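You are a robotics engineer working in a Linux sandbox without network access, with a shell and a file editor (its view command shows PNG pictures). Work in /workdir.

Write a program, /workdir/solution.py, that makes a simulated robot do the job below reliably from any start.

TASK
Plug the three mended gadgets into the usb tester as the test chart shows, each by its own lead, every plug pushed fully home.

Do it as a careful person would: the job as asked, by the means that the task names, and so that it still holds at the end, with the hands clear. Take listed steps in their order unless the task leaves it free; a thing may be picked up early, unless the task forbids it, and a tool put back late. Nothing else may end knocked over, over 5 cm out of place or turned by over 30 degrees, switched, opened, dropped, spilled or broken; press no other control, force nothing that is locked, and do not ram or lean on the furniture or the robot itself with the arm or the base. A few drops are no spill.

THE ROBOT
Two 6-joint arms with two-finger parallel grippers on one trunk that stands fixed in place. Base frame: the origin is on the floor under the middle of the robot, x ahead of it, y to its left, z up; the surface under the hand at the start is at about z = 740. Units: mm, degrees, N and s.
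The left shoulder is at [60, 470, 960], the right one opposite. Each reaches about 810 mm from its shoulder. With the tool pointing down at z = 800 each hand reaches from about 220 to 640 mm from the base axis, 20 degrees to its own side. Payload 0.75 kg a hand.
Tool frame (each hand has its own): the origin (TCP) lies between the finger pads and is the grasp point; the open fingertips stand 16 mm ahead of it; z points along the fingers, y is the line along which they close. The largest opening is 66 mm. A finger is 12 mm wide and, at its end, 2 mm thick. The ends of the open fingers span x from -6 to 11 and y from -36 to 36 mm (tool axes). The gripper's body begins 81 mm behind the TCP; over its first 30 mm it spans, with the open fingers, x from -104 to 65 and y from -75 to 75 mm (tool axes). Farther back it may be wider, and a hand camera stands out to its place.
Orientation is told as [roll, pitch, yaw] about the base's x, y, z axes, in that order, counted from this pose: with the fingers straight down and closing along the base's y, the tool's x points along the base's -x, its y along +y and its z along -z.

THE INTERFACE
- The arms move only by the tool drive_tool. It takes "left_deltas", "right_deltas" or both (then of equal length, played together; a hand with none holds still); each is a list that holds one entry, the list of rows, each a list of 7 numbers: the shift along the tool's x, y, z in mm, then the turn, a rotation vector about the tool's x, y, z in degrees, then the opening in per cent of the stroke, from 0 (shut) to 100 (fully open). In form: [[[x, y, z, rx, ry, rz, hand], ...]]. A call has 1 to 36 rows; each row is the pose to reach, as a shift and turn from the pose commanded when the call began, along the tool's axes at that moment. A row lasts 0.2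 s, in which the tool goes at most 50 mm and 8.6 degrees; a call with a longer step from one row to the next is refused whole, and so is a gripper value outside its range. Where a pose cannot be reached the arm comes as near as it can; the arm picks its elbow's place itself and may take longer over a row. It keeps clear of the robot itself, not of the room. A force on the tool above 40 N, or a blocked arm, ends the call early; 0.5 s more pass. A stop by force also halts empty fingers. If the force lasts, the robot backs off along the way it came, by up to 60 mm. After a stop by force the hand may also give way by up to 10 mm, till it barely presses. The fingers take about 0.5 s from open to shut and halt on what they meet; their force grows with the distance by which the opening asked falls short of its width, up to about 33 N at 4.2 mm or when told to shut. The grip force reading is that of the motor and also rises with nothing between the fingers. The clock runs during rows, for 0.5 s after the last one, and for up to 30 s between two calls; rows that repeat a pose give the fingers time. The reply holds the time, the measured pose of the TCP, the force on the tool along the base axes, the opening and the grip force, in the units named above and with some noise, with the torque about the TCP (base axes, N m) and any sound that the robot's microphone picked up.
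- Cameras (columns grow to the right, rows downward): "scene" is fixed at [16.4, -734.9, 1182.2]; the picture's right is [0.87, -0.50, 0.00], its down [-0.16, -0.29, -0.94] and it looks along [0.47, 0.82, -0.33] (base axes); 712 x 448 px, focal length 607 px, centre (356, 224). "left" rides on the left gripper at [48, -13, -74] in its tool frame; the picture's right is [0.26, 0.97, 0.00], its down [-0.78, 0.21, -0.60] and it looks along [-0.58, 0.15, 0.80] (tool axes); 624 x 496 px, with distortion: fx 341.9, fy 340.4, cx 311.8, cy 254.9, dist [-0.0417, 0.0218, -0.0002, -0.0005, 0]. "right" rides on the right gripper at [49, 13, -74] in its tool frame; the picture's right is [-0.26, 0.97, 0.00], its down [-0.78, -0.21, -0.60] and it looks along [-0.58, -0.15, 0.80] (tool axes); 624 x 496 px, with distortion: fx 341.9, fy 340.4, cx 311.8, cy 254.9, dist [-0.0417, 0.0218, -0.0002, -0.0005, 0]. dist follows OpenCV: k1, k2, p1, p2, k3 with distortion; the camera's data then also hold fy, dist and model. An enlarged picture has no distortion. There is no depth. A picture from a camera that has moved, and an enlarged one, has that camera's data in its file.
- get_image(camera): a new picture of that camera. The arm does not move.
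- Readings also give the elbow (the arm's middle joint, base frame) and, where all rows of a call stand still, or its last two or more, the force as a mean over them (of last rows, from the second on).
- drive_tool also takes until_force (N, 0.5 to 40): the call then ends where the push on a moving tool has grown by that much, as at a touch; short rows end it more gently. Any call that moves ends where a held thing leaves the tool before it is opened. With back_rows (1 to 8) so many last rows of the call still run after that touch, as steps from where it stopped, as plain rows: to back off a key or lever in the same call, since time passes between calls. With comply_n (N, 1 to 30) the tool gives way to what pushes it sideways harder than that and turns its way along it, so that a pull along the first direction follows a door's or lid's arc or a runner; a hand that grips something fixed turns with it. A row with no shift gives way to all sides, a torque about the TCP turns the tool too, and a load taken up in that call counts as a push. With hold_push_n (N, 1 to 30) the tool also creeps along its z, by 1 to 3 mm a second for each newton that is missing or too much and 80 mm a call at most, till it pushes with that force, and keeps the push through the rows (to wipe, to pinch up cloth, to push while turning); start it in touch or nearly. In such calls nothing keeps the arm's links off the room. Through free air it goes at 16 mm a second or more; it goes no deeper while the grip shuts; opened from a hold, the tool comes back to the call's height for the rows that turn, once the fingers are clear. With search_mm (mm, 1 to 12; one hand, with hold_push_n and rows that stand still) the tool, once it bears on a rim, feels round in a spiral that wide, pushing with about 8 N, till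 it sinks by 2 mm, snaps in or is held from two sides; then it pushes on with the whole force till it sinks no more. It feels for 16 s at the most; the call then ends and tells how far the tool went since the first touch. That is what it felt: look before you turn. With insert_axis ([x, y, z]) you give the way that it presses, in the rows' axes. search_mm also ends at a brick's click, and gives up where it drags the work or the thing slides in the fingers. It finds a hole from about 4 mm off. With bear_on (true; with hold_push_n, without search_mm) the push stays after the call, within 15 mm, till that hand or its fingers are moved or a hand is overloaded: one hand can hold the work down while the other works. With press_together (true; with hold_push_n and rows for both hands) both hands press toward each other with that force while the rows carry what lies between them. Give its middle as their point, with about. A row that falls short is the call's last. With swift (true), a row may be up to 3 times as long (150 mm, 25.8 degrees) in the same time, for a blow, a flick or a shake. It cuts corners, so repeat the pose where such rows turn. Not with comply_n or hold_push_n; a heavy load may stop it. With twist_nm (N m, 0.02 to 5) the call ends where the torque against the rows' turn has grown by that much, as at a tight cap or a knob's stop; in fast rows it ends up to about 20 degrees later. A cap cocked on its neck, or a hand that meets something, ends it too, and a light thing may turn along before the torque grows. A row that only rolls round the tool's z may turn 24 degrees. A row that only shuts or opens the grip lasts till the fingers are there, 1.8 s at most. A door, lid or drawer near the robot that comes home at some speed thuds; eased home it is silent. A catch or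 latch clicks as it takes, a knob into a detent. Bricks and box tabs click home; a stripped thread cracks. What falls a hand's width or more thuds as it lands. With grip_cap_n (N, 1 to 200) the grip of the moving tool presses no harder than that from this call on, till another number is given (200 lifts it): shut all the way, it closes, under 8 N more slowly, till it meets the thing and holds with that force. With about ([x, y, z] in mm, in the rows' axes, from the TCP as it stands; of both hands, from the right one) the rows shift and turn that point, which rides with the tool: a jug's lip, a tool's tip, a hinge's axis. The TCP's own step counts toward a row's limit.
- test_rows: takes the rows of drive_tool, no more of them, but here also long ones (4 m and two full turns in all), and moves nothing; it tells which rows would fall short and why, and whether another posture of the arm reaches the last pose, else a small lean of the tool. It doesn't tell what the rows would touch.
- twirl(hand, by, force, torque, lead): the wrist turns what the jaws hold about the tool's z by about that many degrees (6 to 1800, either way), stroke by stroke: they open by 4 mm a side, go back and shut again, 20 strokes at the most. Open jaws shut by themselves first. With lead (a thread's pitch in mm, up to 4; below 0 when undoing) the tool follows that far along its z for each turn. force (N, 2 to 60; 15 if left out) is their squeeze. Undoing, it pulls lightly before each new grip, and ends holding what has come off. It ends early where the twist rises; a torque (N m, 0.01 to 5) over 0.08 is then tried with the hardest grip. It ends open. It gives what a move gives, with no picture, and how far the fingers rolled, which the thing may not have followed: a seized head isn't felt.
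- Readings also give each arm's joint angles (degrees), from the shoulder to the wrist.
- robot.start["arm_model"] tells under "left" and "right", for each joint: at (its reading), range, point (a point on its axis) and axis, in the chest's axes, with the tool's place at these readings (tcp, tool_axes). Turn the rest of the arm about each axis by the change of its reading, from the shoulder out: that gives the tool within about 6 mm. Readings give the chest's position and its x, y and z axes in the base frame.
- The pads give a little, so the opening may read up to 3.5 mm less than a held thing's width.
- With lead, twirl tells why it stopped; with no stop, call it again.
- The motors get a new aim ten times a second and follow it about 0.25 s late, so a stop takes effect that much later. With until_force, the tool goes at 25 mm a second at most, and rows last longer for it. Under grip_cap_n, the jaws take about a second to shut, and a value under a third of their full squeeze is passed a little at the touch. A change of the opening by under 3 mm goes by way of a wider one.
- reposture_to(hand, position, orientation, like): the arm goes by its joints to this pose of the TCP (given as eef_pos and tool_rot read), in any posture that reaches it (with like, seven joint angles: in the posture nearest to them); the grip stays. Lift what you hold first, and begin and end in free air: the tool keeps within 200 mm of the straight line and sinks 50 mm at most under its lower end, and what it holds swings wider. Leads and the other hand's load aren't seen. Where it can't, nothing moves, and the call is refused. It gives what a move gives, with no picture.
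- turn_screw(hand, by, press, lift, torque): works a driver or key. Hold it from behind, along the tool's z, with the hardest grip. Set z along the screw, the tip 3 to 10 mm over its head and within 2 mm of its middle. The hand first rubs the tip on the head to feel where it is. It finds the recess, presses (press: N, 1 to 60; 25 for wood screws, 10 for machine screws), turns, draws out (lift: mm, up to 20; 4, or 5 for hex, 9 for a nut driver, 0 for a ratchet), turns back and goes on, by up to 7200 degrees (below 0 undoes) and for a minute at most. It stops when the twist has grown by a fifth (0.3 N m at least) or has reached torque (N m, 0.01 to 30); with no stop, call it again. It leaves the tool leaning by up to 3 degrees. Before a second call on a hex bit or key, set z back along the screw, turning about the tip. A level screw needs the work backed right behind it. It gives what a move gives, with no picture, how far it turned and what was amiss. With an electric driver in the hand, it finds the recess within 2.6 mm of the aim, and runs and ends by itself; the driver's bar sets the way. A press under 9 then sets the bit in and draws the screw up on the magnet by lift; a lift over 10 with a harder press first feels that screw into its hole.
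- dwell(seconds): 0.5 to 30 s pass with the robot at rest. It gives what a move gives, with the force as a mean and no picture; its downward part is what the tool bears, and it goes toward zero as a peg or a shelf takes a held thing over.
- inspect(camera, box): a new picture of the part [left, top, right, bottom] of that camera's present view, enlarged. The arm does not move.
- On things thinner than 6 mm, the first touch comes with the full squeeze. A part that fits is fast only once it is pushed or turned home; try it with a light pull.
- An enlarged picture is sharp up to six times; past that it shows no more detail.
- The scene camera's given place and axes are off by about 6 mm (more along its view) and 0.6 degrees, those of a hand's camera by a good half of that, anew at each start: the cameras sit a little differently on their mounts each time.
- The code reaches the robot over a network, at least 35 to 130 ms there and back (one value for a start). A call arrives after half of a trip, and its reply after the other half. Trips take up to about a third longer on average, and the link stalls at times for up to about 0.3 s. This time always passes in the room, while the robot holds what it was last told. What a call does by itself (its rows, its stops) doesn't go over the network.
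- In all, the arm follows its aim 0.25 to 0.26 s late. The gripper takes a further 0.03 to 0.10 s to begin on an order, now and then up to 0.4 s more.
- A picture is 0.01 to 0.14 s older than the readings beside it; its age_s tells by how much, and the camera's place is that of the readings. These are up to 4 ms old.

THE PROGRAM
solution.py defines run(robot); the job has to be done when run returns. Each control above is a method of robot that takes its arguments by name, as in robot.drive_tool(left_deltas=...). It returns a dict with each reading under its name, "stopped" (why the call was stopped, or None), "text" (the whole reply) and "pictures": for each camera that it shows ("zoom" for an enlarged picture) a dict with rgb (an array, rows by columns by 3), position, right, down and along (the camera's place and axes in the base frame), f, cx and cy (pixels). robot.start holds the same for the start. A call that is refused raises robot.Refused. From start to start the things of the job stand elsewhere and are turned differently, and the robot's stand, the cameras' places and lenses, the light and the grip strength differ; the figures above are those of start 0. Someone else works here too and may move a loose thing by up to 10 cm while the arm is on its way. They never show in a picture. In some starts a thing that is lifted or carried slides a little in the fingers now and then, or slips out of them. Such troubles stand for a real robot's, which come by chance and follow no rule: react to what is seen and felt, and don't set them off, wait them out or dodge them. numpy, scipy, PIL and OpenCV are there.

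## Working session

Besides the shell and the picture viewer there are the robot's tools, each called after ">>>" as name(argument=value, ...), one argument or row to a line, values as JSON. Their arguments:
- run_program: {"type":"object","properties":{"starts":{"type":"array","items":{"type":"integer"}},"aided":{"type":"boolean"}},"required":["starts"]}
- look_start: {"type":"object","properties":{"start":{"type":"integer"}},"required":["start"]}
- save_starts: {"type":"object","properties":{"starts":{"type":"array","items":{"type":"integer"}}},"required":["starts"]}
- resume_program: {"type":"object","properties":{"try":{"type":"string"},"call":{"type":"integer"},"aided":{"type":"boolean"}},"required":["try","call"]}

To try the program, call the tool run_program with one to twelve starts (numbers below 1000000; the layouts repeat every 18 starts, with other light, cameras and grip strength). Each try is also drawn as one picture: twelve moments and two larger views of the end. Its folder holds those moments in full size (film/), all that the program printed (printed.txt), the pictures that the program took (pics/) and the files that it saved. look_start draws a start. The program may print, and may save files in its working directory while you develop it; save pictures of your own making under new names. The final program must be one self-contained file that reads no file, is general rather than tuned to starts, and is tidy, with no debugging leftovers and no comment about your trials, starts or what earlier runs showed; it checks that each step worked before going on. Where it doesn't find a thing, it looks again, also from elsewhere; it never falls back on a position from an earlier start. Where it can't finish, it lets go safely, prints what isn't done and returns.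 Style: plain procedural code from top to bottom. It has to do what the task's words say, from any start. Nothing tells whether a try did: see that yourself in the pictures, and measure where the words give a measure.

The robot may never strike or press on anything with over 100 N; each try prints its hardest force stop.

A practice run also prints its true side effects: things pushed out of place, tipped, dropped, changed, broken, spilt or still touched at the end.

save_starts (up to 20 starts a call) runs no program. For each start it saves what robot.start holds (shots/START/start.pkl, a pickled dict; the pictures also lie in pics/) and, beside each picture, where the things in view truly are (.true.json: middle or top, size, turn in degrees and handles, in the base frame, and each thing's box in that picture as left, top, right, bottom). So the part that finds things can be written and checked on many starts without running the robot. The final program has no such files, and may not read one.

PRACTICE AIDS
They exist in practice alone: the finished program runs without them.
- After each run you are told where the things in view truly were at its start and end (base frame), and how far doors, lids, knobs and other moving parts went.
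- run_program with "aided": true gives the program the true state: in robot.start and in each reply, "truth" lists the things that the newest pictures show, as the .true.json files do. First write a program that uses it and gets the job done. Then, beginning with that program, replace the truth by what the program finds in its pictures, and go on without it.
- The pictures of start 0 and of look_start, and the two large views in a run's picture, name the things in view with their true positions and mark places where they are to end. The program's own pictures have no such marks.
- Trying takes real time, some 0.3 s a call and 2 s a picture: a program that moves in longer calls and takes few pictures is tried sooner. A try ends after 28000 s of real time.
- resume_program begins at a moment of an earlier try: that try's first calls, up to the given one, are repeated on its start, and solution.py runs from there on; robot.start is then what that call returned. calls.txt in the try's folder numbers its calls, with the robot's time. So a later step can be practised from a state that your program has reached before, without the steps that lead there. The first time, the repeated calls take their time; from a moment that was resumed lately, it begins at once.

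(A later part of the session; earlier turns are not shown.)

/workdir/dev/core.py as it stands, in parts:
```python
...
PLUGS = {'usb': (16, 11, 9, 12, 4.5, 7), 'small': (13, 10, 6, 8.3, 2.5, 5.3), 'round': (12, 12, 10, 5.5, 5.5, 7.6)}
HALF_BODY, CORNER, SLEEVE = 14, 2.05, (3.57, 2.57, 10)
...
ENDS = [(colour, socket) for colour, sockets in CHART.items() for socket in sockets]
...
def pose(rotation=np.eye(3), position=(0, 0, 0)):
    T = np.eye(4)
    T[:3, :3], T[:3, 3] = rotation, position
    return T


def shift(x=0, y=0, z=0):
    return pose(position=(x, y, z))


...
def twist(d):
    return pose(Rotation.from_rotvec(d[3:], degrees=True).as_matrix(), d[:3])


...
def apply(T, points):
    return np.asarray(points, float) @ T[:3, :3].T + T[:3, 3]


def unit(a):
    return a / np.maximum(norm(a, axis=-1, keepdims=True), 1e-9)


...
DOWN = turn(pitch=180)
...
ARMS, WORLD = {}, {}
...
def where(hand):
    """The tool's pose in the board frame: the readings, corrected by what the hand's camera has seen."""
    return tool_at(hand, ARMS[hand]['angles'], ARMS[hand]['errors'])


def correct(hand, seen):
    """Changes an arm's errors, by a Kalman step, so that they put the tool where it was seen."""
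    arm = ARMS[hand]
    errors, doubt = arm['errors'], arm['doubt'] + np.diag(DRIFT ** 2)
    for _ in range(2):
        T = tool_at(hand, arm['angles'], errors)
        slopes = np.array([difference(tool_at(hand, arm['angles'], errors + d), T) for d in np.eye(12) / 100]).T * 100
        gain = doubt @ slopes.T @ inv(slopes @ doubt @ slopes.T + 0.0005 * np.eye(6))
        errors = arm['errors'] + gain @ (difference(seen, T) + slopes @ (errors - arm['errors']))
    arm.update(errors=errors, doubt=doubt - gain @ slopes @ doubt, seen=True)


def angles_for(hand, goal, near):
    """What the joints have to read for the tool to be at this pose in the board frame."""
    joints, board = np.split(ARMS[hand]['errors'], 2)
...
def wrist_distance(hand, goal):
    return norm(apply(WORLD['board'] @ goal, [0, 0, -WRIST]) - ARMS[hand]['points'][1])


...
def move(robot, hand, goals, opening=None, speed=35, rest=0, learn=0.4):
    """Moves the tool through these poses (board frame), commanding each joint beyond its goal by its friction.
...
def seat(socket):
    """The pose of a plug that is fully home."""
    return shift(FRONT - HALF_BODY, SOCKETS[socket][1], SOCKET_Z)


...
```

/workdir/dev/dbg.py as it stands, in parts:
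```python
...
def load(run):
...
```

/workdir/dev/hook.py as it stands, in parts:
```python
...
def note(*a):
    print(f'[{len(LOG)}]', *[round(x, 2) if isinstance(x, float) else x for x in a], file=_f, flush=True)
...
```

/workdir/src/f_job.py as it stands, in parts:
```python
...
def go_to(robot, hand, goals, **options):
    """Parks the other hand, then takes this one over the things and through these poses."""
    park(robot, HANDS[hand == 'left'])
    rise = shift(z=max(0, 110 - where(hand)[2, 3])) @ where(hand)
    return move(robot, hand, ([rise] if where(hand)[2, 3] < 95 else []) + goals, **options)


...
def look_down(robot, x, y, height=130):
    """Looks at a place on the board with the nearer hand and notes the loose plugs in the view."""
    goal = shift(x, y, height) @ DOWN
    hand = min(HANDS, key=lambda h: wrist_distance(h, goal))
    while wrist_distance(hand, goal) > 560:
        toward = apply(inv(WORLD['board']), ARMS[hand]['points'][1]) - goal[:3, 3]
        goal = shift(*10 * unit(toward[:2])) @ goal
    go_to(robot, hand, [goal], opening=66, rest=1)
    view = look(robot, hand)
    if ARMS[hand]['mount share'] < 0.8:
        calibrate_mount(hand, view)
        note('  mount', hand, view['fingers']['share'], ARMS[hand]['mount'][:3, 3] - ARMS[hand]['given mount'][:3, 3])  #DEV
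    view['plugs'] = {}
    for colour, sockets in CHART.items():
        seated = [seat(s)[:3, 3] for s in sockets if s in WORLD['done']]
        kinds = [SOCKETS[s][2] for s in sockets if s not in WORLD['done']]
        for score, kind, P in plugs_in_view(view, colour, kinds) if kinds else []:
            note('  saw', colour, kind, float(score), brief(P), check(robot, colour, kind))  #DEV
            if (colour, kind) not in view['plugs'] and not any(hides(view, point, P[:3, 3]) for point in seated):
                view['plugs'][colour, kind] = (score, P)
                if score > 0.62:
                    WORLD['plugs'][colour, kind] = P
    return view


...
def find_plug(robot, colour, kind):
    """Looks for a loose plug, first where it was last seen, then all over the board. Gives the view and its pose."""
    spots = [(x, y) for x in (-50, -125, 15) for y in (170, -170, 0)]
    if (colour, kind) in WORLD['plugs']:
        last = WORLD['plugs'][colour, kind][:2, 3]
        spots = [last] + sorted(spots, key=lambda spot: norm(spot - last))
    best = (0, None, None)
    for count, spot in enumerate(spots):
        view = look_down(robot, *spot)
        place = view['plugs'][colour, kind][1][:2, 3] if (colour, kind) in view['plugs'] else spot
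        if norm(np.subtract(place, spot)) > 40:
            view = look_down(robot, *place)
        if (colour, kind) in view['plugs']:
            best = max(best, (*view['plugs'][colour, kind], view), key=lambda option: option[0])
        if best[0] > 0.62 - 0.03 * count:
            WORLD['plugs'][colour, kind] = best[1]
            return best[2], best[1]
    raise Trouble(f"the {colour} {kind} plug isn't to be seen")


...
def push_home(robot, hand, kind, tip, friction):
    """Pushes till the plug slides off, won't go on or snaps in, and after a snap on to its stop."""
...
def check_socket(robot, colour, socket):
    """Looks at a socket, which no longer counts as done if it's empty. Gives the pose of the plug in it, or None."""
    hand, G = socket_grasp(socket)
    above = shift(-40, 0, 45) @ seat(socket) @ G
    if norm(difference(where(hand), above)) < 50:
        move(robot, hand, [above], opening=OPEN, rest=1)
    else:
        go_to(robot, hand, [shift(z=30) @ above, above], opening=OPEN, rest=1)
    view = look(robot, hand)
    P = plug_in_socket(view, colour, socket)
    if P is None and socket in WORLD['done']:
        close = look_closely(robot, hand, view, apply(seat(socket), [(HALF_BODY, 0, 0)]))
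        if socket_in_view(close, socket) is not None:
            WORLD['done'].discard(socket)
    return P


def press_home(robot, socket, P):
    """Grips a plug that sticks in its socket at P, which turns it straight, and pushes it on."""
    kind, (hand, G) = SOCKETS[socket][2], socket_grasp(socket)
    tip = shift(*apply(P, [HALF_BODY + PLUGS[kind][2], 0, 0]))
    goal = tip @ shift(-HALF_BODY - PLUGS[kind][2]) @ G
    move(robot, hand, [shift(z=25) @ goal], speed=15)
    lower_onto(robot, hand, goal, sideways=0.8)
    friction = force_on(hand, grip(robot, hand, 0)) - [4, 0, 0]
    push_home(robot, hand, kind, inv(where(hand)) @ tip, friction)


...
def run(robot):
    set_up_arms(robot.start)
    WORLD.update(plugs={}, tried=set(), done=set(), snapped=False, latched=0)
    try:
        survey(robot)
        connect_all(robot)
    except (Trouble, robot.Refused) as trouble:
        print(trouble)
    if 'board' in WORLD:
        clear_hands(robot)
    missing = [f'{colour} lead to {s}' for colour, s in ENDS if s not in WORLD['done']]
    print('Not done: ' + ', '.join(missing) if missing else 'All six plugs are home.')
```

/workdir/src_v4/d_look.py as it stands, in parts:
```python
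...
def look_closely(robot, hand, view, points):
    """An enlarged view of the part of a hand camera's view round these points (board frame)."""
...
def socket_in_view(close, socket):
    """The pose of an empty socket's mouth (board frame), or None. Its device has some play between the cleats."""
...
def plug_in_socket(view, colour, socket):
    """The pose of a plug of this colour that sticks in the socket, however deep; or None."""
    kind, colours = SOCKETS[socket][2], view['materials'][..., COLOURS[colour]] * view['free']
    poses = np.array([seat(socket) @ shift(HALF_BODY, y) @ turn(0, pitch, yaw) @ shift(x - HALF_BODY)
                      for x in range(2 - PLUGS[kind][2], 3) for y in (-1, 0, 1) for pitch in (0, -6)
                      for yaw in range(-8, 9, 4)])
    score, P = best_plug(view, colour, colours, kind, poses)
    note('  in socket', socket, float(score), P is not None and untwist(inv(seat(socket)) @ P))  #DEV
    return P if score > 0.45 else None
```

```bash
cd /workdir; cat src/b_vision.py
```

```text
# ---------------------------------------------------------------- pictures

def make_view(picture):
    """A picture without distortion, with its camera's pose as read and maps of what its pixels may show."""
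    rgb, f = picture['rgb'], picture['f']
    centre = np.array([picture['cx'], picture['cy']]) - 0.5
    if 'dist' in picture:
        lens, plain = (np.array([[f, 0, centre[0]], [0, fy, centre[1]], [0, 0, 1]]) for fy in (picture['fy'], f))
        maps = cv2.initUndistortRectifyMap(lens, np.array(picture['dist'], float), None, plain, rgb.shape[1::-1],
                                           cv2.CV_32FC1)
        rgb = cv2.remap(rgb, *maps, cv2.INTER_CUBIC, borderMode=cv2.BORDER_REPLICATE)
    rgb = rgb.astype(np.float32)
    axes = Rotation.from_matrix(np.c_[picture['right'], picture['down'], picture['along']]).as_matrix()
    return {'rgb': rgb, 'f': f, 'centre': centre, 'camera': pose(axes, picture['position']),
            'log': cv2.GaussianBlur(np.log(rgb + 12), (0, 0), 0.7), 'materials': materials(rgb),
            'free': np.ones(rgb.shape[:2], np.float32)}


def project(view, points):
    return view['centre'] + view['f'] * points[..., :2] / np.maximum(points[..., 2:], 1)


def rays(view, pixels):
    return np.c_[(pixels - view['centre']) / view['f'], np.ones(len(pixels))]


def sample(image, pixels, border=cv2.BORDER_CONSTANT):
    shape = pixels.shape[:-1]
    grid = pixels.astype(np.float32).reshape(-1, shape[-1], 2)
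    return cv2.remap(image, grid, None, cv2.INTER_LINEAR, borderMode=border).reshape(shape + image.shape[2:])


def ramp(x, low, high):
    return np.clip((x - low) / (high - low), 0, 1)


def materials(rgb):
    """How well each pixel fits each material. The brown board sets the colour balance and the brightness."""
    soft = cv2.GaussianBlur(rgb, (0, 0), 1)
    log = np.log(soft + 4)
    red, yellow, light = log[..., 0] - log[..., 1], log[..., 1] - log[..., 2], soft.mean(2) / 90
    brown = (red > 0.25) & (red < 0.62) & (yellow > 0) & (yellow < 0.35) & (light > 0.35)
    if brown.sum() > 500:
        red, yellow = red - np.median(red[brown]) + 0.43, yellow - np.median(yellow[brown]) + 0.16
        light = light / np.median(light[brown])

    def near(red0, yellow0, red_spread, yellow_spread):
        return np.exp(-((red - red0) / red_spread) ** 4 - ((yellow - yellow0) / yellow_spread) ** 4)

    lit = ramp(light, 0.35, 0.5)
    board = near(0.43, 0.15, 0.17, 0.17) * lit
    dark = ramp(light, 1.2, 0.85) * ramp(abs(red), 0.35, 0.25) * ramp(yellow, 0.35, 0.25)
    return np.dstack([board, near(0.24, 0.52, 0.2, 0.25) * lit, dark, near(0, 0.03, 0.17, 0.2) * ramp(light, 0.9, 1.2),
                      ramp(red, -0.2, -0.35), ramp(red, 0.3, 0.42) * ramp(yellow, 0.32, 0.44) * lit,
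                      (1 - board) / 2]).astype(np.float32)


# ---------------------------------------------------------------- models
# An edge is a table with a row for each point on it: the point, the step to the next one, two normals, a radius, the
# kind and the material. An OUTLINE is a rounded corner between the faces with those normals and shows where it is
# the silhouette. A RIDGE is a thin light line and a STEP a rise in brightness along the second normal, both in a
# face with the first normal.

def line(start, end, normal, second, kind, material, radius=0, pitch=1.0):
    start, span = np.array(start, float), np.subtract(end, start)
    count = max(2, int(norm(span) / pitch))
    part = (np.arange(count) + 0.5) / count
    return np.c_[start + np.outer(part, span), np.tile(np.r_[span / count, normal, second], (count, 1)),
                 np.interp(part, [0, 1], np.broadcast_to(radius, 2)), np.tile([kind, material], (count, 1))]


def block(low, high, radius, material, axes=(0, 1, 2), pitch=1.0):
    """The outlines of a rounded block that run along the given axes."""
    core, axis, edges = np.array([np.add(low, radius), np.subtract(high, radius)]), np.eye(3), []
    for k in axes:
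        i, j = (k + 1) % 3, (k + 2) % 3
        for a, b in np.ndindex(2, 2):
            corner = core[a, i] * axis[i] + core[b, j] * axis[j]
            edges.append(line(corner + core[0, k] * axis[k], corner + core[1, k] * axis[k], (2 * a - 1) * axis[i],
                              (2 * b - 1) * axis[j], OUTLINE, material, radius, pitch))
    return np.vstack(edges)


def hole_edges(kind):
    """The rim of a socket, in the frame of a plug whose tip touches it."""
    width, height = HOLES[kind]
    if kind == 'round':
        outward = [np.array([0, np.cos(a), np.sin(a)]) for a in np.arange(16) * np.pi / 8]
        sides = [(n * width, np.cross(n, [0.5, 0, 0]), n) for n in outward]
    else:
        sides = [((0, 0, s * height), (0, width - 0.7, 0), (0, 0, s)) for s in (-1, 1)]
        sides += [((0, s * width, 0), (0, 0, height - 0.7), (0, s, 0)) for s in (-1, 1)]
    return np.vstack([line(np.subtract(middle, half), np.add(middle, half), (-1, 0, 0), n, STEP, DARK, pitch=0.3)
                      for middle, half, n in sides])


def placed(edges, T):
    edges = edges.copy()
    edges[:, :12] = (edges[:, :12].reshape(-1, 4, 3) @ T[:3, :3].T).reshape(-1, 12)
    edges[:, :3] += T[:3, 3]
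    return edges


def board_model():
    """The board with its grid, its cleats and its devices: edges and solid blocks."""
    (a, b), up, blocks = HALF_BOARD, (0, 0, 1), []
    edges = [line((x, -b, 0), (x, b, 0), up, (1, 0, 0), RIDGE, BOARD, 0.3) for x in np.arange(-3, 4) * GRID - 5.9]
    edges += [line((-a, y, 0), (a, y, 0), up, (0, 1, 0), RIDGE, BOARD, 0.3) for y in np.arange(-5, 6) * GRID + 5]
    for start, end, (x, y) in (((-a, -b, 0), (-a, b, 0), (-0.02, 0)), ((-a, b, 0), (a, b, 0), (0, 0.02)),
                               ((-a, -b, 0), (a, -b, 0), (0, -0.02))):
        edges.append(line(start, end, (x, y, 1), (x, y, -1), OUTLINE, BOARD))
    for y, half, depth, height, radius, material in DEVICES.values():
        middle = FRONT + depth / 2
        blocks += [((FRONT, y - half, -radius), (FRONT + depth, y + half, height), radius, material),
                   ((FRONT - 8.6, y - 22.1, 0), (FRONT - 1.25, y + 22.1, 12), 1, WOOD),
                   ((middle - 22, y - half - 8.6, 0), (middle + 22, y - half - 1.25, 12), 1, WOOD),
                   ((middle - 22, y + half + 1.25, 0), (middle + 22, y + half + 8.6, 12), 1, WOOD)]
    edges += [block(*solid, axes=(2,) if solid[3] == LIGHT else (0, 1, 2)) for solid in blocks]
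    edges += [placed(hole_edges(kind), shift(FRONT, y, SOCKET_Z)) for _, y, kind in SOCKETS.values()]
    blocks += [((-a, -b, -12), (a, b, 0), 0, BOARD), ((55, -145, 90), (135, -65, 105), 0, LIGHT),
               ((66, 204, 50), (114, 252, 105), 0, LIGHT)]
    low, high, _, material = (np.array(column) for column in zip(*blocks))
    return {'edges': np.vstack(edges), 'low': low + 0.5, 'high': high - 0.5, 'material': material}


def plug_model(kind, material):
    """A plug's body, its sleeve and its metal tip: for each the points whose hull it is, and its material."""
    width, height, _, tip_width, tip_height, length = PLUGS[kind]
    about, up = np.meshgrid(np.radians(np.arange(0.1, 360, 10)), np.radians(np.arange(-89.9, 91, 15)))
    ball = np.c_[np.sin(up.ravel()), (np.cos(up) * np.cos(about)).ravel(), (np.cos(up) * np.sin(about)).ravel()]
    ring = np.c_[np.zeros(36), np.cos(about[0]), np.sin(about[0])]
    body = np.sign(ball) * (np.array([HALF_BODY, width / 2, height / 2]) - CORNER) + CORNER * ball
    sleeve = np.vstack([ring * SLEEVE[0] - [HALF_BODY, 0, 0], ring * SLEEVE[1] - [HALF_BODY + SLEEVE[2], 0, 0]])
    section = (ring if kind == 'round' else np.sign(ring)) * [0, tip_width / 2, tip_height / 2]
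    tip = np.vstack([section + [HALF_BODY, 0, 0], section + [HALF_BODY + length, 0, 0]])
    return {'parts': [(sleeve, material), (body, material), (tip, OTHER)]}


def finger_model(hand, gap):
    """The edges of the two fingertips in the tool frame."""
    edges = []
    corners = ([(12.2, 12.5, -10), (7.1, 0.2, 16.4), (-3.3, -0.1, 16.4), (-8.2, 0.9, -10)],
               [(12.3, 11.4, -10), (6.9, 0.3, 16.2), (-3.4, 0.2, 16.2), (-8.2, -0.1, -10)])
    for side, finger in zip((-SIDE[hand], SIDE[hand]), corners):
        outer, near, far, inner = (np.array(finger) + [0, gap / 2, 0]) * [1, side, 1]
        edges += [line(near + (outer - near) * 0.08, outer, (1, 0, -1), (0.3, side, 0.6), STEP, DARK),
                  line(0.8 * near + 0.2 * far, 0.2 * near + 0.8 * far, (0, -side, 0), (0, 0, 1), STEP, DARK, pitch=0.6),
                  line(far + (inner - far) * 0.08, inner, (0, -side, 0), (-1, 0, 0), STEP, DARK)]
    return {'edges': np.vstack(edges)}


def finger_mask(view, mount, gap, grow):
    """1 where the fingers don't hide the view."""
    free = np.ones(view['rgb'].shape[:2], np.uint8)
    parts = ([(7, 0, 16), (-3.4, 0, 16), (7, 1, 16), (-3.4, 1, 16), (18, 0, -42), (18, 24, -42), (-17, 0, -55),
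              (-17, 20, -55)],
             [(18, 0, -42), (18, 22, -42), (29, 0, -54), (29, 22, -54), (26, 0, -64), (26, 22, -64), (-17, 0, -55),
              (-17, 22, -55)])
    for side in (-1, 1):
        for part in parts:
            pixels = project(view, apply(inv(mount), (np.array(part) + [0, gap / 2, 0]) * [1, side, 1]))
            cv2.fillConvexPoly(free, cv2.convexHull(np.rint(pixels).astype(np.int32)), 0)
    return cv2.erode(free, np.ones((2 * grow + 1, 2 * grow + 1), np.uint8)).astype(np.float32)


WORK = board_model()


# ---------------------------------------------------------------- fitting a model to a picture

def cast(model, eye, directions):
    """How far each ray goes till it meets a block, and that block's number."""
    directions = np.where(abs(directions) < 1e-9, 1e-9, directions)[:, None]
    a, b = (model['low'] - eye) / directions, (model['high'] - eye) / directions
    near, far = np.minimum(a, b).max(2), np.maximum(a, b).min(2)
    distance = np.where((near < far) & (near > 0), near, np.inf)
    return distance.min(1), distance.argmin(1)


def search(score, spread, count, rounds):
    """The offset with the best score, by drawing offsets again and again round the best ones so far."""
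    mean, shape = np.zeros(len(spread)), np.diag(spread)
    for k in range(rounds):
        offsets = mean + RANDOM.standard_normal((count * (4 if k == 0 else 1), len(spread))) @ shape.T
        offsets[0] = mean
        best = offsets[np.argsort(-score(offsets))[:count // 10]]
        step, mean = best.mean(0) - mean, best.mean(0)
        shape = np.linalg.cholesky(1.2 * np.cov(best.T) + np.diag(0.03 * spread) ** 2 + 0.3 * np.outer(step, step))
    return mean


def moved(offsets, points):
    """The points as each of the offsets (a shift and a rotation vector) would move them."""
    rotations = Rotation.from_rotvec(offsets[:, 3:], degrees=True).as_matrix()
    return points @ rotations.transpose(0, 2, 1) + offsets[:, None, :3]


def visible_edges(view, model, X, spacing):
    """Edge points in view, about spacing pixels apart: the points, their pixels, outward normals there, their rows."""
    edges, eye = model['edges'], inv(X)[:3, 3]
    points, step, first, second = (edges[:, k:k + 3] for k in (0, 3, 6, 9))
    outline = edges[:, 13] == OUTLINE
    outward = unit(np.cross(step, points - eye))
    outward *= np.where((outward * (second + first * outline[:, None])).sum(1) < 0, -1, 1)[:, None]
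    facing = [(unit(eye - points) * normal).sum(1) for normal in (first, second)]
    shown = np.where(outline, facing[0] * facing[1] <= 0, facing[0] > 0.1)
    points = points + outward * (edges[:, 12] * outline)[:, None]
    pixels = project(view, apply(X, points))
    shown &= (apply(X, points)[:, 2] > 20) & (pixels > 3).all(1) & (pixels + 4 < view['free'].shape[::-1]).all(1)
    rows = np.flatnonzero(shown)
    along = project(view, apply(X, points[rows] + step[rows])) - pixels[rows]
    keep = np.diff(np.cumsum(np.minimum(norm(along, axis=1), spacing)) // spacing, prepend=0) > 0
    if 'low' in model:
        sight = points[rows[keep]] - eye
        keep[keep] = cast(model, eye, unit(sight))[0] > norm(sight, axis=1) - 0.5
    rows, normals = rows[keep], unit(along[keep])[:, ::-1] * [1, -1]
    ahead = project(view, apply(X, points[rows] + outward[rows])) - pixels[rows]
    return points[rows], pixels[rows], normals * np.sign((ahead * normals).sum(1))[:, None], edges[rows, 12:]


def visible_outlines(view, model, X, spacing):
    """The same for a model made of convex parts, each of which hides those listed after it."""
    found, hulls = [], []
    for corners, material in model['parts']:
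        hull = cv2.convexHull(project(view, apply(X, corners)).astype(np.float32), returnPoints=False)[:, 0]
        corners = corners[np.r_[hull, hull[0]]]
        outline = project(view, apply(X, corners))
        way = np.r_[0, np.cumsum(norm(np.diff(outline, axis=0), axis=1))]
        outward, places = unit(np.diff(outline, axis=0))[:, ::-1] * [1, -1], np.arange(0.1, way[-1], spacing)
        points = np.array([np.interp(places, way, column) for column in corners.T]).T
        pixels, normals = project(view, apply(X, points)), outward[np.searchsorted(way, places) - 1]
        shown = (pixels > 3).all(1) & (pixels + 4 < view['free'].shape[::-1]).all(1)
        for other, sides in hulls:
            shown &= ((pixels[:, None] - other) * sides).sum(2).max(1) > 2
        hulls.append((outline[:-1], outward))
        found.append(np.c_[points, pixels, normals, np.tile([0, OUTLINE, material], (len(points), 1))][shown])
    return np.split(np.vstack(found), [3, 5, 7], axis=1)


def saturate(x, half):
    return np.maximum(x, 0) ** 2 / (np.maximum(x, 0) ** 2 + half ** 2)


def edge_candidates(view, model, X, reach, spacing):
    """For each edge point in view the four places within reach along its normal that look most like it."""
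    points, pixels, normals, traits = (visible_outlines if 'parts' in model else visible_edges)(view, model, X, spacing)
    if len(points) < 6:
        return None
    kind, material, row, pad = traits[:, 1:2], traits[:, 2:].astype(int), np.arange(len(points))[:, None], 8
    steps = np.arange(-reach - pad, reach + pad + 1)
    path = pixels[:, None] + steps[:, None] * normals[:, None]
    aside = (normals[:, ::-1] * [1, -1] * np.where(kind == RIDGE, 0.3, 0.12) * spacing)[:, None]
    colour = sum(sample(view['log'], path + k * aside, cv2.BORDER_REPLICATE) for k in range(-2, 3)) / 5
    fits = sample(view['materials'], path)[row, np.arange(len(steps)), material]
    free, light = sample(view['free'], path) > 0.99, colour.mean(2)

    def at(profile, offset):
        return profile[row, np.arange(pad, len(steps) - pad) + offset]

    slope = at(colour, 1) - at(colour, -1)
    side = np.clip(np.rint(traits[:, 0] * view['f'] / apply(X, points)[:, 2] + 1.8), 2, pad).astype(int)[:, None]
    strength = np.select([kind == OUTLINE, kind == RIDGE],
                         [norm(slope, axis=2), at(light, 0) - (at(light, -side) + at(light, side)) / 2], slope.mean(2))
    ridge = at(light, 0) - np.maximum(at(light, -side), at(light, side))
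    on_board = np.minimum(at(fits, -side), at(fits, side)) * np.minimum(at(fits, -pad), at(fits, pad))
    worth = np.select([kind == OUTLINE, kind == RIDGE],
                      [saturate(strength, 0.12) * (0.15 + 0.85 * at(fits, -3)) * (1 - 0.6 * at(fits, 3)),
                       saturate(ridge, 0.008) * (1 - saturate(ridge, 0.15)) * on_board], saturate(strength, 0.1))
    free = at(free, -3) & at(free, 3)
    before, peak, after = strength[:, :-2], strength[:, 1:-1], strength[:, 2:]
    worth = (worth * free)[:, 1:-1] * ((peak > before) & (peak >= after))
    offsets = steps[pad + 1:-pad - 1] + 0.5 * (before - after) / np.minimum(before - 2 * peak + after, -1e-9)
    best = np.argsort(-worth, axis=1)[:, :4]
    worth, offsets = worth[row, best], np.where(worth[row, best] > 0, offsets[row, best], 0)
    use = free[:, reach] | (worth[:, 0] > 0.1)
    return (points[use], pixels[use], normals[use], offsets[use], worth[use]) if use.sum() >= 6 else None


def fit(view, model, guess, spread, pivot=None, reaches=(30, 8, 4), spacing=8, noise=1.5):
    """Moves a model (its pose in the camera's frame) till its edges lie on the picture's.

    It shifts along and turns about the pivot's axes, by about spread at most. Gives the pose, the share of the edge
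    points that were found and their count.
    """
    spread, pivot = np.array(spread, float), guess if pivot is None else pivot
    result = {'pose': guess, 'share': 0, 'count': 0}
    for reach in reaches:
        X = result['pose']
        found = edge_candidates(view, model, X, reach, spacing)
        if found is None:
            break
        points, pixels, normals, offsets, worth = found
        nudged = apply(pivot, moved(np.eye(6) * 0.01, apply(inv(pivot) @ X, points)))
        slopes = ((project(view, nudged) - pixels) * normals).sum(2).T / 0.01
        so_far, step, width = untwist(inv(pivot) @ X @ inv(guess) @ pivot), np.zeros(6), max(1, reach / 8)

        def score(steps):
            miss = ((steps @ slopes.T)[..., None] - offsets).astype(np.float32) / width
            return (worth / (1 + miss * miss)).max(2).sum(1) - noise * (((steps + so_far) / spread) ** 2).sum(1) / 2

        if reach > 10:
            step = search(score, spread, 200, 8)
        for tolerance in np.geomspace(width, 0.7, 8):
            miss = offsets - (slopes @ step)[:, None]
            weight = worth * np.exp(-0.5 * (miss / tolerance) ** 2)
            weight /= (weight.sum(1, keepdims=True) + 0.25) * noise ** 2
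            certainty = slopes.T @ (slopes * weight.sum(1)[:, None]) + np.diag(spread ** -2)
            step = step + np.linalg.solve(certainty, slopes.T @ (weight * miss).sum(1) - (step + so_far) / spread ** 2)
        hits = (worth * (abs(offsets - (slopes @ step)[:, None]) < 1.3)).max(1)
        result = {'pose': pivot @ twist(step) @ inv(pivot) @ X, 'share': hits.mean(), 'count': hits.sum()}
        result.update(points=points, hits=hits, doubt=np.sqrt(np.diag(inv(certainty))))  #DEV
    return result
```

```bash
cd /workdir; cp -r src src_v5; python3 - <<'EOF'
import re
p='src/f_job.py'; s=open(p).read()
old=s[s.index("    while wrist_distance(hand, goal) > 560:"):s.index("    go_to(robot, hand, [goal], opening=66, rest=1)")]
new='''    axis = unit(np.cross([0, 0, 1], apply(inv(WORLD['board']), ARMS[hand]['points'][1]) - goal[:3, 3]))
    for lean in range(3, 36, 3):
        if wrist_distance(hand, goal) > 560:
            goal = shift(x, y) @ twist(np.r_[0, 0, 0, lean * axis]) @ shift(z=height) @ DOWN
'''
s=s.replace(old,new)
s=s.replace('''"""Looks at a place on the board with the nearer hand and notes the loose plugs in the view."""''','''"""Looks at a place on the board with the nearer hand, aslant if it is far, and notes the loose plugs in view."""''')
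old=s[s.index("        view = look_down(robot, *spot)\n        place ="):s.index("        if best[0] > 0.62 - 0.03 * count:")]
new='''        for _ in range(2):
            view = look_down(robot, *spot)
            if (colour, kind) not in view['plugs']:
                break
            score, P = view['plugs'][colour, kind]
            far, spot = norm(P[:2, 3] - spot) > 40, P[:2, 3]
            best = max(best, (score - 0.15 * far, P, view), key=lambda option: option[0])
            if not far:
                break
'''
s=s.replace(old,new)
old=s[s.index("    P = plug_in_socket(view, colour, socket)\n"):s.index("def press_home")]
new='''    score, P = plug_in_socket(view, colour, socket)
    if score < 0.6:
        close = look_closely(robot, hand, view, apply(seat(socket), [(HALF_BODY, 0, 0)]))
        empty = socket_in_view(close, socket) is not None
        note('  empty?', socket, round(close['hole']['share'], 2))  #DEV
        if empty or score < 0.3 and WORLD['latched'] < len(WORLD['done']):
            WORLD['done'].discard(socket)
            return None
    return P if score > 0.3 else None


'''
s=s.replace(old,new)
old=s[s.index("    tip = shift(*apply(P, [HALF_BODY + PLUGS[kind][2], 0, 0]))"):s.index("    move(robot, hand, [shift(z=25) @ goal], speed=15)")]
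new='''    tip = shift(HALF_BODY + PLUGS[kind][2])
    straight = shift(P[0, 3], (P @ tip)[1, 3], P[2, 3])
    goal = straight @ G
'''
s=s.replace(old,new)
s=s.replace("push_home(robot, hand, kind, inv(where(hand)) @ tip, friction)","push_home(robot, hand, kind, inv(where(hand)) @ straight @ tip, friction)")
old=s[s.index("    print('Not done: '"):]
new='''    if not missing and WORLD['latched'] < len(ENDS):
        missing = ['a plug was heard to come loose and not to latch again']
    print('Not done: ' + ', '.join(missing) if missing else 'All six plugs are home.')
'''
s=s.replace(old,new)
open(p,'w').write(s)
p='src/d_look.py'; s=open(p).read()
s=s.replace('''"""The pose of a plug of this colour that sticks in the socket, however deep; or None."""''','''"""How well the view shows a plug of this colour sticking in the socket, however deep, and that plug's pose."""''')
s=s.replace("for yaw in range(-8, 9, 4)])","for yaw in range(-12, 13, 4)])")
s=s.replace("    return P if score > 0.45 else None\n","    return score, P\n")
open(p,'w').write(s)
EOF
./build.sh dev/hook.py dev/faults4.py; diff src_v5/f_job.py src/f_job.py; diff src_v5/d_look.py src/d_look.py
cat > dev/a1.py <<'EOF'
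import pickle,glob,collections
c=collections.Counter()
for f in sorted(glob.glob('runs/*/log.pkl')):
    try: L=pickle.load(open(f,'rb'))['log']
    except Exception as e: continue
    for name,kw,r,st in L:
        c[name,str(r.get('heard'))]+=1
for k,v in sorted(c.items()): print(k,v)
EOF
python3 dev/a1.py
```

```text
29c29
<     """Looks at a place on the board with the nearer hand and notes the loose plugs in the view."""
---
>     """Looks at a place on the board with the nearer hand, aslant if it is far, and notes the loose plugs in view."""
32,34c32,35
<     while wrist_distance(hand, goal) > 560:
<         toward = apply(inv(WORLD['board']), ARMS[hand]['points'][1]) - goal[:3, 3]
<         goal = shift(*10 * unit(toward[:2])) @ goal
---
>     axis = unit(np.cross([0, 0, 1], apply(inv(WORLD['board']), ARMS[hand]['points'][1]) - goal[:3, 3]))
>     for lean in range(3, 36, 3):
>         if wrist_distance(hand, goal) > 560:
>             goal = shift(x, y) @ twist(np.r_[0, 0, 0, lean * axis]) @ shift(z=height) @ DOWN
78,83c79,87
<         view = look_down(robot, *spot)
<         place = view['plugs'][colour, kind][1][:2, 3] if (colour, kind) in view['plugs'] else spot
<         if norm(np.subtract(place, spot)) > 40:
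<             view = look_down(robot, *place)
<         if (colour, kind) in view['plugs']:
<             best = max(best, (*view['plugs'][colour, kind], view), key=lambda option: option[0])
---
>         for _ in range(2):
>             view = look_down(robot, *spot)
>             if (colour, kind) not in view['plugs']:
>                 break
>             score, P = view['plugs'][colour, kind]
>             far, spot = norm(P[:2, 3] - spot) > 40, P[:2, 3]
>             best = max(best, (score - 0.15 * far, P, view), key=lambda option: option[0])
>             if not far:
>                 break
256,257c260,261
<     P = plug_in_socket(view, colour, socket)
<     if P is None and socket in WORLD['done']:
---
>     score, P = plug_in_socket(view, colour, socket)
>     if score < 0.6:
259c263,265
<         if socket_in_view(close, socket) is not None:
---
>         empty = socket_in_view(close, socket) is not None
>         note('  empty?', socket, round(close['hole']['share'], 2))  #DEV
>         if empty or score < 0.3 and WORLD['latched'] < len(WORLD['done']):
261c267,268
<     return P
---
>             return None
>     return P if score > 0.3 else None
267,268c274,276
<     tip = shift(*apply(P, [HALF_BODY + PLUGS[kind][2], 0, 0]))
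<     goal = tip @ shift(-HALF_BODY - PLUGS[kind][2]) @ G
---
>     tip = shift(HALF_BODY + PLUGS[kind][2])
>     straight = shift(P[0, 3], (P @ tip)[1, 3], P[2, 3])
>     goal = straight @ G
272c280
<     push_home(robot, hand, kind, inv(where(hand)) @ tip, friction)
---
>     push_home(robot, hand, kind, inv(where(hand)) @ straight @ tip, friction)
394a403,404
>     if not missing and WORLD['latched'] < len(ENDS):
>         missing = ['a plug was heard to come loose and not to latch again']
240c240
<     """The pose of a plug of this colour that sticks in the socket, however deep; or None."""
---
>     """How well the view shows a plug of this colour sticking in the socket, however deep, and that plug's pose."""
244c244
<                       for yaw in range(-8, 9, 4)])
---
>                       for yaw in range(-12, 13, 4)])
247c247
<     return P if score > 0.45 else None
---
>     return score, P
('drive_tool', 'None') 11657
('drive_tool', 'pop') 17
('drive_tool', 'snap') 373
('dwell', 'None') 24
('get_image', 'None') 4469
('inspect', 'None') 937
```

>>> run_program(
  starts=[138,140,141,144,145,146],
  aided=true,
)

```text
start 138: the program ran to its end; ended at 797 s after 368 calls; force stops 0; side effects: none; picture: runs/028_start138/film.png
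truly, at the start (base frame, mm): white lead middle [344.0, -26.0, 754.0]; white small plug middle [345.0, 169.0, 757.0], turned 0.0 degrees; white usb plug middle [343.0, -222.0, 757.0], turned 180.0 degrees; orange lead middle [393.0, -56.0, 754.0]; orange usb plug middle [395.0, 155.0, 757.0], turned 0.0 degrees; orange small plug middle [393.0, -266.0, 757.0], turned 180.0 degrees; black lead middle [443.0, -36.0, 754.0]; black usb plug middle [445.0, 160.0, 757.0], turned 0.0 degrees; black round plug middle [443.0, -233.0, 758.0], turned 180.0 degrees; wooden night light middle [570.0, 181.0, 806.0], turned -90.0 degrees; usb tester middle [574.0, 15.0, 787.0], turned -90.0 degrees; brown work board middle [479.0, -47.0, 752.0], turned -90.0 degrees; pocket bug zapper middle [574.0, -152.0, 804.0], turned -90.0 degrees; green football shirt middle [552.0, 367.0, 776.0]; white wash tub middle [550.0, 365.0, 775.0], turned -90.0 degrees; blue battery pack middle [573.0, -273.0, 778.0], turned -90.0 degrees
truly, at the end (base frame, mm): white lead middle [421.0, 130.0, 768.0]; white small plug middle [522.0, 180.0, 786.0], turned -91.0 degrees; white usb plug middle [523.0, 67.0, 786.0], turned -90.0 degrees; orange lead middle [426.0, -149.0, 767.0]; orange usb plug middle [522.0, -37.0, 786.0], turned -90.0 degrees; orange small plug middle [520.0, -273.0, 785.0], turned -90.0 degrees; black lead middle [427.0, -67.0, 768.0]; black usb plug middle [523.0, 15.0, 786.0], turned -90.0 degrees; black round plug middle [522.0, -152.0, 786.0], turned -90.0 degrees; folded blue shirt middle [441.0, -475.0, 771.0], turned -89.0 degrees; folded blue shirt middle [440.0, -483.0, 750.0], turned -91.0 degrees; green football shirt middle [552.0, 367.0, 776.0]; white wash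 tub middle [550.0, 365.0, 775.0], turned -90.0 degrees; blue battery pack middle [575.0, -273.0, 778.0], turned -90.0 degrees; wooden night light middle [573.0, 180.0, 806.0], turned -90.0 degrees; pocket bug zapper middle [576.0, -152.0, 804.0], turned -90.0 degrees
black lead to zapper: fake slip
black lead to port B: fake slip
black lead to port B: fake slip
All six plugs are home.

start 140: the program ran to its end; ended at 645 s after 318 calls; force stops 0; side effects: none; picture: runs/028_start140/film.png
truly, at the start (base frame, mm): white lead middle [369.0, 62.0, 754.0]; white small plug middle [366.0, 257.0, 757.0], turned 1.0 degrees; white usb plug middle [371.0, -135.0, 757.0], turned -179.0 degrees; orange lead middle [419.0, 32.0, 754.0]; orange usb plug middle [416.0, 244.0, 757.0], turned 1.0 degrees; orange small plug middle [422.0, -178.0, 757.0], turned -179.0 degrees; black lead middle [468.0, 53.0, 754.0]; black usb plug middle [466.0, 249.0, 757.0], turned 1.0 degrees; black round plug middle [472.0, -144.0, 758.0], turned -179.0 degrees; pocket bug zapper middle [601.0, -60.0, 804.0], turned -89.0 degrees; brown work board middle [504.0, 43.0, 752.0], turned -89.0 degrees; blue battery pack middle [602.0, -181.0, 778.0], turned -89.0 degrees; folded blue shirt middle [441.0, -375.0, 771.0], turned -89.0 degrees; usb tester middle [598.0, 107.0, 787.0], turned -89.0 degrees; folded blue shirt middle [440.0, -383.0, 750.0], turned -91.0 degrees; wooden night light middle [591.0, 272.0, 806.0], turned -89.0 degrees
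truly, at the end (base frame, mm): white lead middle [442.0, 218.0, 767.0]; white small plug middle [543.0, 271.0, 786.0], turned -90.0 degrees; white usb plug middle [545.0, 156.0, 785.0], turned -89.0 degrees; orange lead middle [452.0, -63.0, 767.0]; orange usb plug middle [547.0, 52.0, 786.0], turned -89.0 degrees; orange small plug middle [548.0, -182.0, 786.0], turned -89.0 degrees; black lead middle [454.0, 33.0, 766.0]; black usb plug middle [546.0, 105.0, 786.0], turned -89.0 degrees; black round plug middle [541.0, -65.0, 787.0], turned -90.0 degrees; folded blue shirt middle [441.0, -375.0, 771.0], turned -89.0 degrees; folded blue shirt middle [440.0, -383.0, 750.0], turned -91.0 degrees; green football shirt middle [552.0, 467.0, 776.0]; white wash tub middle [550.0, 465.0, 775.0], turned -90.0 degrees; wooden night light middle [594.0, 271.0, 806.0], turned -89.0 degrees; blue battery pack middle [604.0, -182.0, 778.0], turned -89.0 degrees; usb tester middle [600.0, 106.0, 787.0], turned -89.0 degrees
black lead to zapper: fake slip
black lead to zapper: fake slip
black lead to port B: fake slip
All six plugs are home.

start 141: the program ran to its end; ended at 1508 s after 805 calls; force stops 0; side effects: none; picture: runs/028_start141/film.png
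truly, at the start (base frame, mm): white lead middle [309.0, -25.0, 754.0]; white small plug middle [315.0, 170.0, 757.0], turned -2.0 degrees; white usb plug middle [303.0, -221.0, 757.0], turned 178.0 degrees; orange lead middle [357.0, -57.0, 754.0]; orange usb plug middle [364.0, 155.0, 757.0], turned -2.0 degrees; orange small plug middle [351.0, -267.0, 757.0], turned 178.0 degrees; black lead middle [407.0, -38.0, 754.0]; black usb plug middle [414.0, 158.0, 757.0], turned -2.0 degrees; black round plug middle [402.0, -235.0, 758.0], turned 178.0 degrees; blue battery pack middle [531.0, -278.0, 778.0], turned -92.0 degrees; folded blue shirt middle [391.0, -475.0, 771.0], turned -89.0 degrees; pocket bug zapper middle [535.0, -157.0, 804.0], turned -92.0 degrees; folded blue shirt middle [390.0, -483.0, 750.0], turned -91.0 degrees; red football shirt middle [668.0, -468.0, 776.0]; yellow wash tub middle [670.0, -465.0, 775.0], turned -90.0 degrees; brown work board middle [443.0, -49.0, 752.0], turned -92.0 degrees
truly, at the end (base frame, mm): white lead middle [350.0, 112.0, 762.0]; white usb plug middle [489.0, 62.0, 786.0], turned -91.0 degrees; orange lead middle [387.0, -153.0, 767.0]; orange usb plug middle [486.0, -41.0, 786.0], turned -91.0 degrees; orange small plug middle [477.0, -276.0, 786.0], turned -92.0 degrees; black lead middle [392.0, -61.0, 768.0]; black usb plug middle [488.0, 11.0, 786.0], turned -92.0 degrees; black round plug middle [483.0, -155.0, 786.0], turned -92.0 degrees; folded blue shirt middle [391.0, -475.0, 771.0], turned -89.0 degrees; folded blue shirt middle [390.0, -483.0, 750.0], turned -91.0 degrees; green football shirt middle [502.0, 367.0, 776.0]; white wash tub middle [500.0, 365.0, 775.0], turned -90.0 degrees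; blue battery pack middle [533.0, -278.0, 778.0], turned -92.0 degrees; pocket bug zapper middle [537.0, -157.0, 804.0], turned -92.0 degrees; wooden night light middle [551.0, 176.0, 813.0], turned -92.0 degrees; red football shirt middle [668.0, -468.0, 776.0]
black lead to zapper: fake slip
black lead to port B: fake slip
orange lead to battery: fake slip
white lead to night light: the socket's mouth isn't to be seen
white lead to night light: the socket's mouth isn't to be seen
white lead to night light: the socket's mouth isn't to be seen
white lead to night light: the socket's mouth isn't to be seen
white lead to night light: the socket's mouth isn't to be seen
white lead to night light: the socket's mouth isn't to be seen
white lead to night light: the socket's mouth isn't to be seen
white lead to night light: the socket's mouth isn't to be seen
white lead to night light: the socket's mouth isn't to be seen
white lead to night light: the socket's mouth isn't to be seen
white lead to night light: the socket's mouth isn't to be seen
white lead to night light: the socket's mouth isn't to be seen
white lead to night light: the socket's mouth isn't to be seen
white lead to night light: the socket's mouth isn't to be seen
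white lead to night light: the socket's mouth isn't to be seen
Not done: white lead to night light

start 144: the program ran to its end; ended at 761 s after 360 calls; force stops 0; side effects: none; picture: runs/028_start144/film.png
truly, at the start (base frame, mm): white lead middle [356.0, -33.0, 754.0]; white small plug middle [353.0, 162.0, 757.0], turned 1.0 degrees; white usb plug middle [358.0, -230.0, 757.0], turned -179.0 degrees; orange lead middle [405.0, -63.0, 754.0]; orange usb plug middle [403.0, 149.0, 757.0], turned 1.0 degrees; orange small plug middle [409.0, -273.0, 757.0], turned -179.0 degrees; black lead middle [455.0, -41.0, 754.0]; black usb plug middle [453.0, 155.0, 757.0], turned 1.0 degrees; black round plug middle [459.0, -238.0, 758.0], turned -179.0 degrees; brown work board middle [491.0, -51.0, 752.0], turned -89.0 degrees; usb tester middle [585.0, 12.0, 787.0], turned -89.0 degrees; wooden night light middle [578.0, 178.0, 806.0], turned -89.0 degrees; pocket bug zapper middle [587.0, -155.0, 804.0], turned -89.0 degrees; green football shirt middle [552.0, 367.0, 776.0]; white wash tub middle [550.0, 365.0, 775.0], turned -90.0 degrees
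truly, at the end (base frame, mm): white lead middle [429.0, 124.0, 769.0]; white small plug middle [530.0, 177.0, 786.0], turned -89.0 degrees; white usb plug middle [533.0, 63.0, 786.0], turned -89.0 degrees; orange lead middle [440.0, -157.0, 767.0]; orange usb plug middle [534.0, -41.0, 785.0], turned -89.0 degrees; orange small plug middle [536.0, -276.0, 786.0], turned -89.0 degrees; black lead middle [439.0, -71.0, 768.0]; black usb plug middle [533.0, 11.0, 786.0], turned -90.0 degrees; black round plug middle [536.0, -155.0, 786.0], turned -89.0 degrees; folded blue shirt middle [441.0, -475.0, 771.0], turned -89.0 degrees; folded blue shirt middle [440.0, -483.0, 750.0], turned -91.0 degrees; green football shirt middle [552.0, 367.0, 776.0]; white wash tub middle [550.0, 365.0, 775.0], turned -90.0 degrees; blue battery pack middle [592.0, -276.0, 778.0], turned -89.0 degrees; wooden night light middle [580.0, 177.0, 806.0], turned -89.0 degrees; pocket bug zapper middle [590.0, -154.0, 804.0], turned -89.0 degrees
black lead to zapper: fake slip
orange lead to battery: fake slip
orange lead to port C: fake slip
All six plugs are home.

start 145: the program ran to its end; ended at 632 s after 333 calls; force stops 0; side effects: none; picture: runs/028_start145/film.png
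truly, at the start (base frame, mm): white lead middle [317.0, 24.0, 754.0]; white small plug middle [319.0, 219.0, 757.0], turned -1.0 degrees; white usb plug middle [315.0, -173.0, 757.0], turned 179.0 degrees; orange lead middle [366.0, -7.0, 754.0]; orange usb plug middle [369.0, 205.0, 757.0], turned -1.0 degrees; orange small plug middle [364.0, -217.0, 757.0], turned 179.0 degrees; black lead middle [416.0, 13.0, 754.0]; black usb plug middle [419.0, 209.0, 757.0], turned -1.0 degrees; black round plug middle [414.0, -184.0, 758.0], turned 179.0 degrees; brown work board middle [451.0, 2.0, 752.0], turned -91.0 degrees; usb tester middle [547.0, 63.0, 787.0], turned -91.0 degrees; wooden night light middle [544.0, 229.0, 806.0], turned -91.0 degrees; pocket bug zapper middle [545.0, -104.0, 804.0], turned -91.0 degrees; blue battery pack middle [544.0, -225.0, 778.0], turned -91.0 degrees; folded blue shirt middle [391.0, -425.0, 771.0], turned -89.0 degrees; green football shirt middle [502.0, 417.0, 776.0]
truly, at the end (base frame, mm): white lead middle [394.0, 179.0, 769.0]; white small plug middle [495.0, 229.0, 786.0], turned -91.0 degrees; white usb plug middle [495.0, 114.0, 786.0], turned -90.0 degrees; orange lead middle [398.0, -102.0, 768.0]; orange usb plug middle [494.0, 10.0, 786.0], turned -90.0 degrees; orange small plug middle [491.0, -224.0, 786.0], turned -91.0 degrees; black lead middle [399.0, -15.0, 768.0]; black usb plug middle [495.0, 62.0, 786.0], turned -91.0 degrees; black round plug middle [493.0, -103.0, 786.0], turned -91.0 degrees; folded blue shirt middle [391.0, -425.0, 771.0], turned -89.0 degrees; folded blue shirt middle [390.0, -433.0, 750.0], turned -91.0 degrees; green football shirt middle [502.0, 417.0, 776.0]; white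 wash tub middle [500.0, 415.0, 775.0], turned -90.0 degrees; wooden night light middle [546.0, 229.0, 806.0], turned -91.0 degrees; blue battery pack middle [546.0, -225.0, 778.0], turned -91.0 degrees; pocket bug zapper middle [548.0, -104.0, 804.0], turned -91.0 degrees
black lead to zapper: fake slip
black lead to port B: fake slip
black lead to port B: fake slip
All six plugs are home.

start 146: the program ran to its end; ended at 746 s after 344 calls; force stops 0; side effects: none; picture: runs/028_start146/film.png
truly, at the start (base frame, mm): white lead middle [274.0, -38.0, 754.0]; white small plug middle [273.0, 158.0, 757.0], turned 0.0 degrees; white usb plug middle [276.0, -234.0, 757.0], turned -180.0 degrees; orange lead middle [324.0, -67.0, 754.0]; orange usb plug middle [323.0, 144.0, 757.0], turned 0.0 degrees; orange small plug middle [326.0, -277.0, 757.0], turned -180.0 degrees; black lead middle [374.0, -47.0, 754.0]; black usb plug middle [373.0, 150.0, 757.0], turned 0.0 degrees; black round plug middle [376.0, -244.0, 758.0], turned -180.0 degrees; wooden night light middle [498.0, 172.0, 806.0], turned -90.0 degrees; usb tester middle [504.0, 6.0, 787.0], turned -90.0 degrees; brown work board middle [410.0, -57.0, 752.0], turned -90.0 degrees; pocket bug zapper middle [505.0, -161.0, 804.0], turned -90.0 degrees; blue battery pack middle [506.0, -282.0, 778.0], turned -90.0 degrees; green football shirt middle [452.0, 367.0, 776.0]; white wash tub middle [450.0, 365.0, 775.0], turned -90.0 degrees
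truly, at the end (base frame, mm): white lead middle [349.0, 119.0, 769.0]; white small plug middle [449.0, 171.0, 786.0], turned -90.0 degrees; white usb plug middle [451.0, 57.0, 786.0], turned -89.0 degrees; orange lead middle [358.0, -160.0, 768.0]; orange usb plug middle [453.0, -46.0, 786.0], turned -89.0 degrees; orange small plug middle [453.0, -282.0, 786.0], turned -90.0 degrees; black lead middle [356.0, -80.0, 767.0]; black usb plug middle [452.0, 5.0, 786.0], turned -89.0 degrees; black round plug middle [453.0, -161.0, 786.0], turned -89.0 degrees; folded blue shirt middle [341.0, -475.0, 771.0], turned -89.0 degrees; folded blue shirt middle [340.0, -483.0, 750.0], turned -91.0 degrees; white wash tub middle [450.0, 365.0, 775.0], turned -90.0 degrees; blue battery pack middle [509.0, -282.0, 778.0], turned -90.0 degrees; wooden night light middle [500.0, 172.0, 806.0], turned -89.0 degrees; pocket bug zapper middle [508.0, -161.0, 804.0], turned -89.0 degrees; brown work board middle [411.0, -57.0, 752.0], turned -90.0 degrees
black lead to zapper: fake slip
black lead to zapper: fake slip
black lead to zapper: fake slip
All six plugs are home.
```

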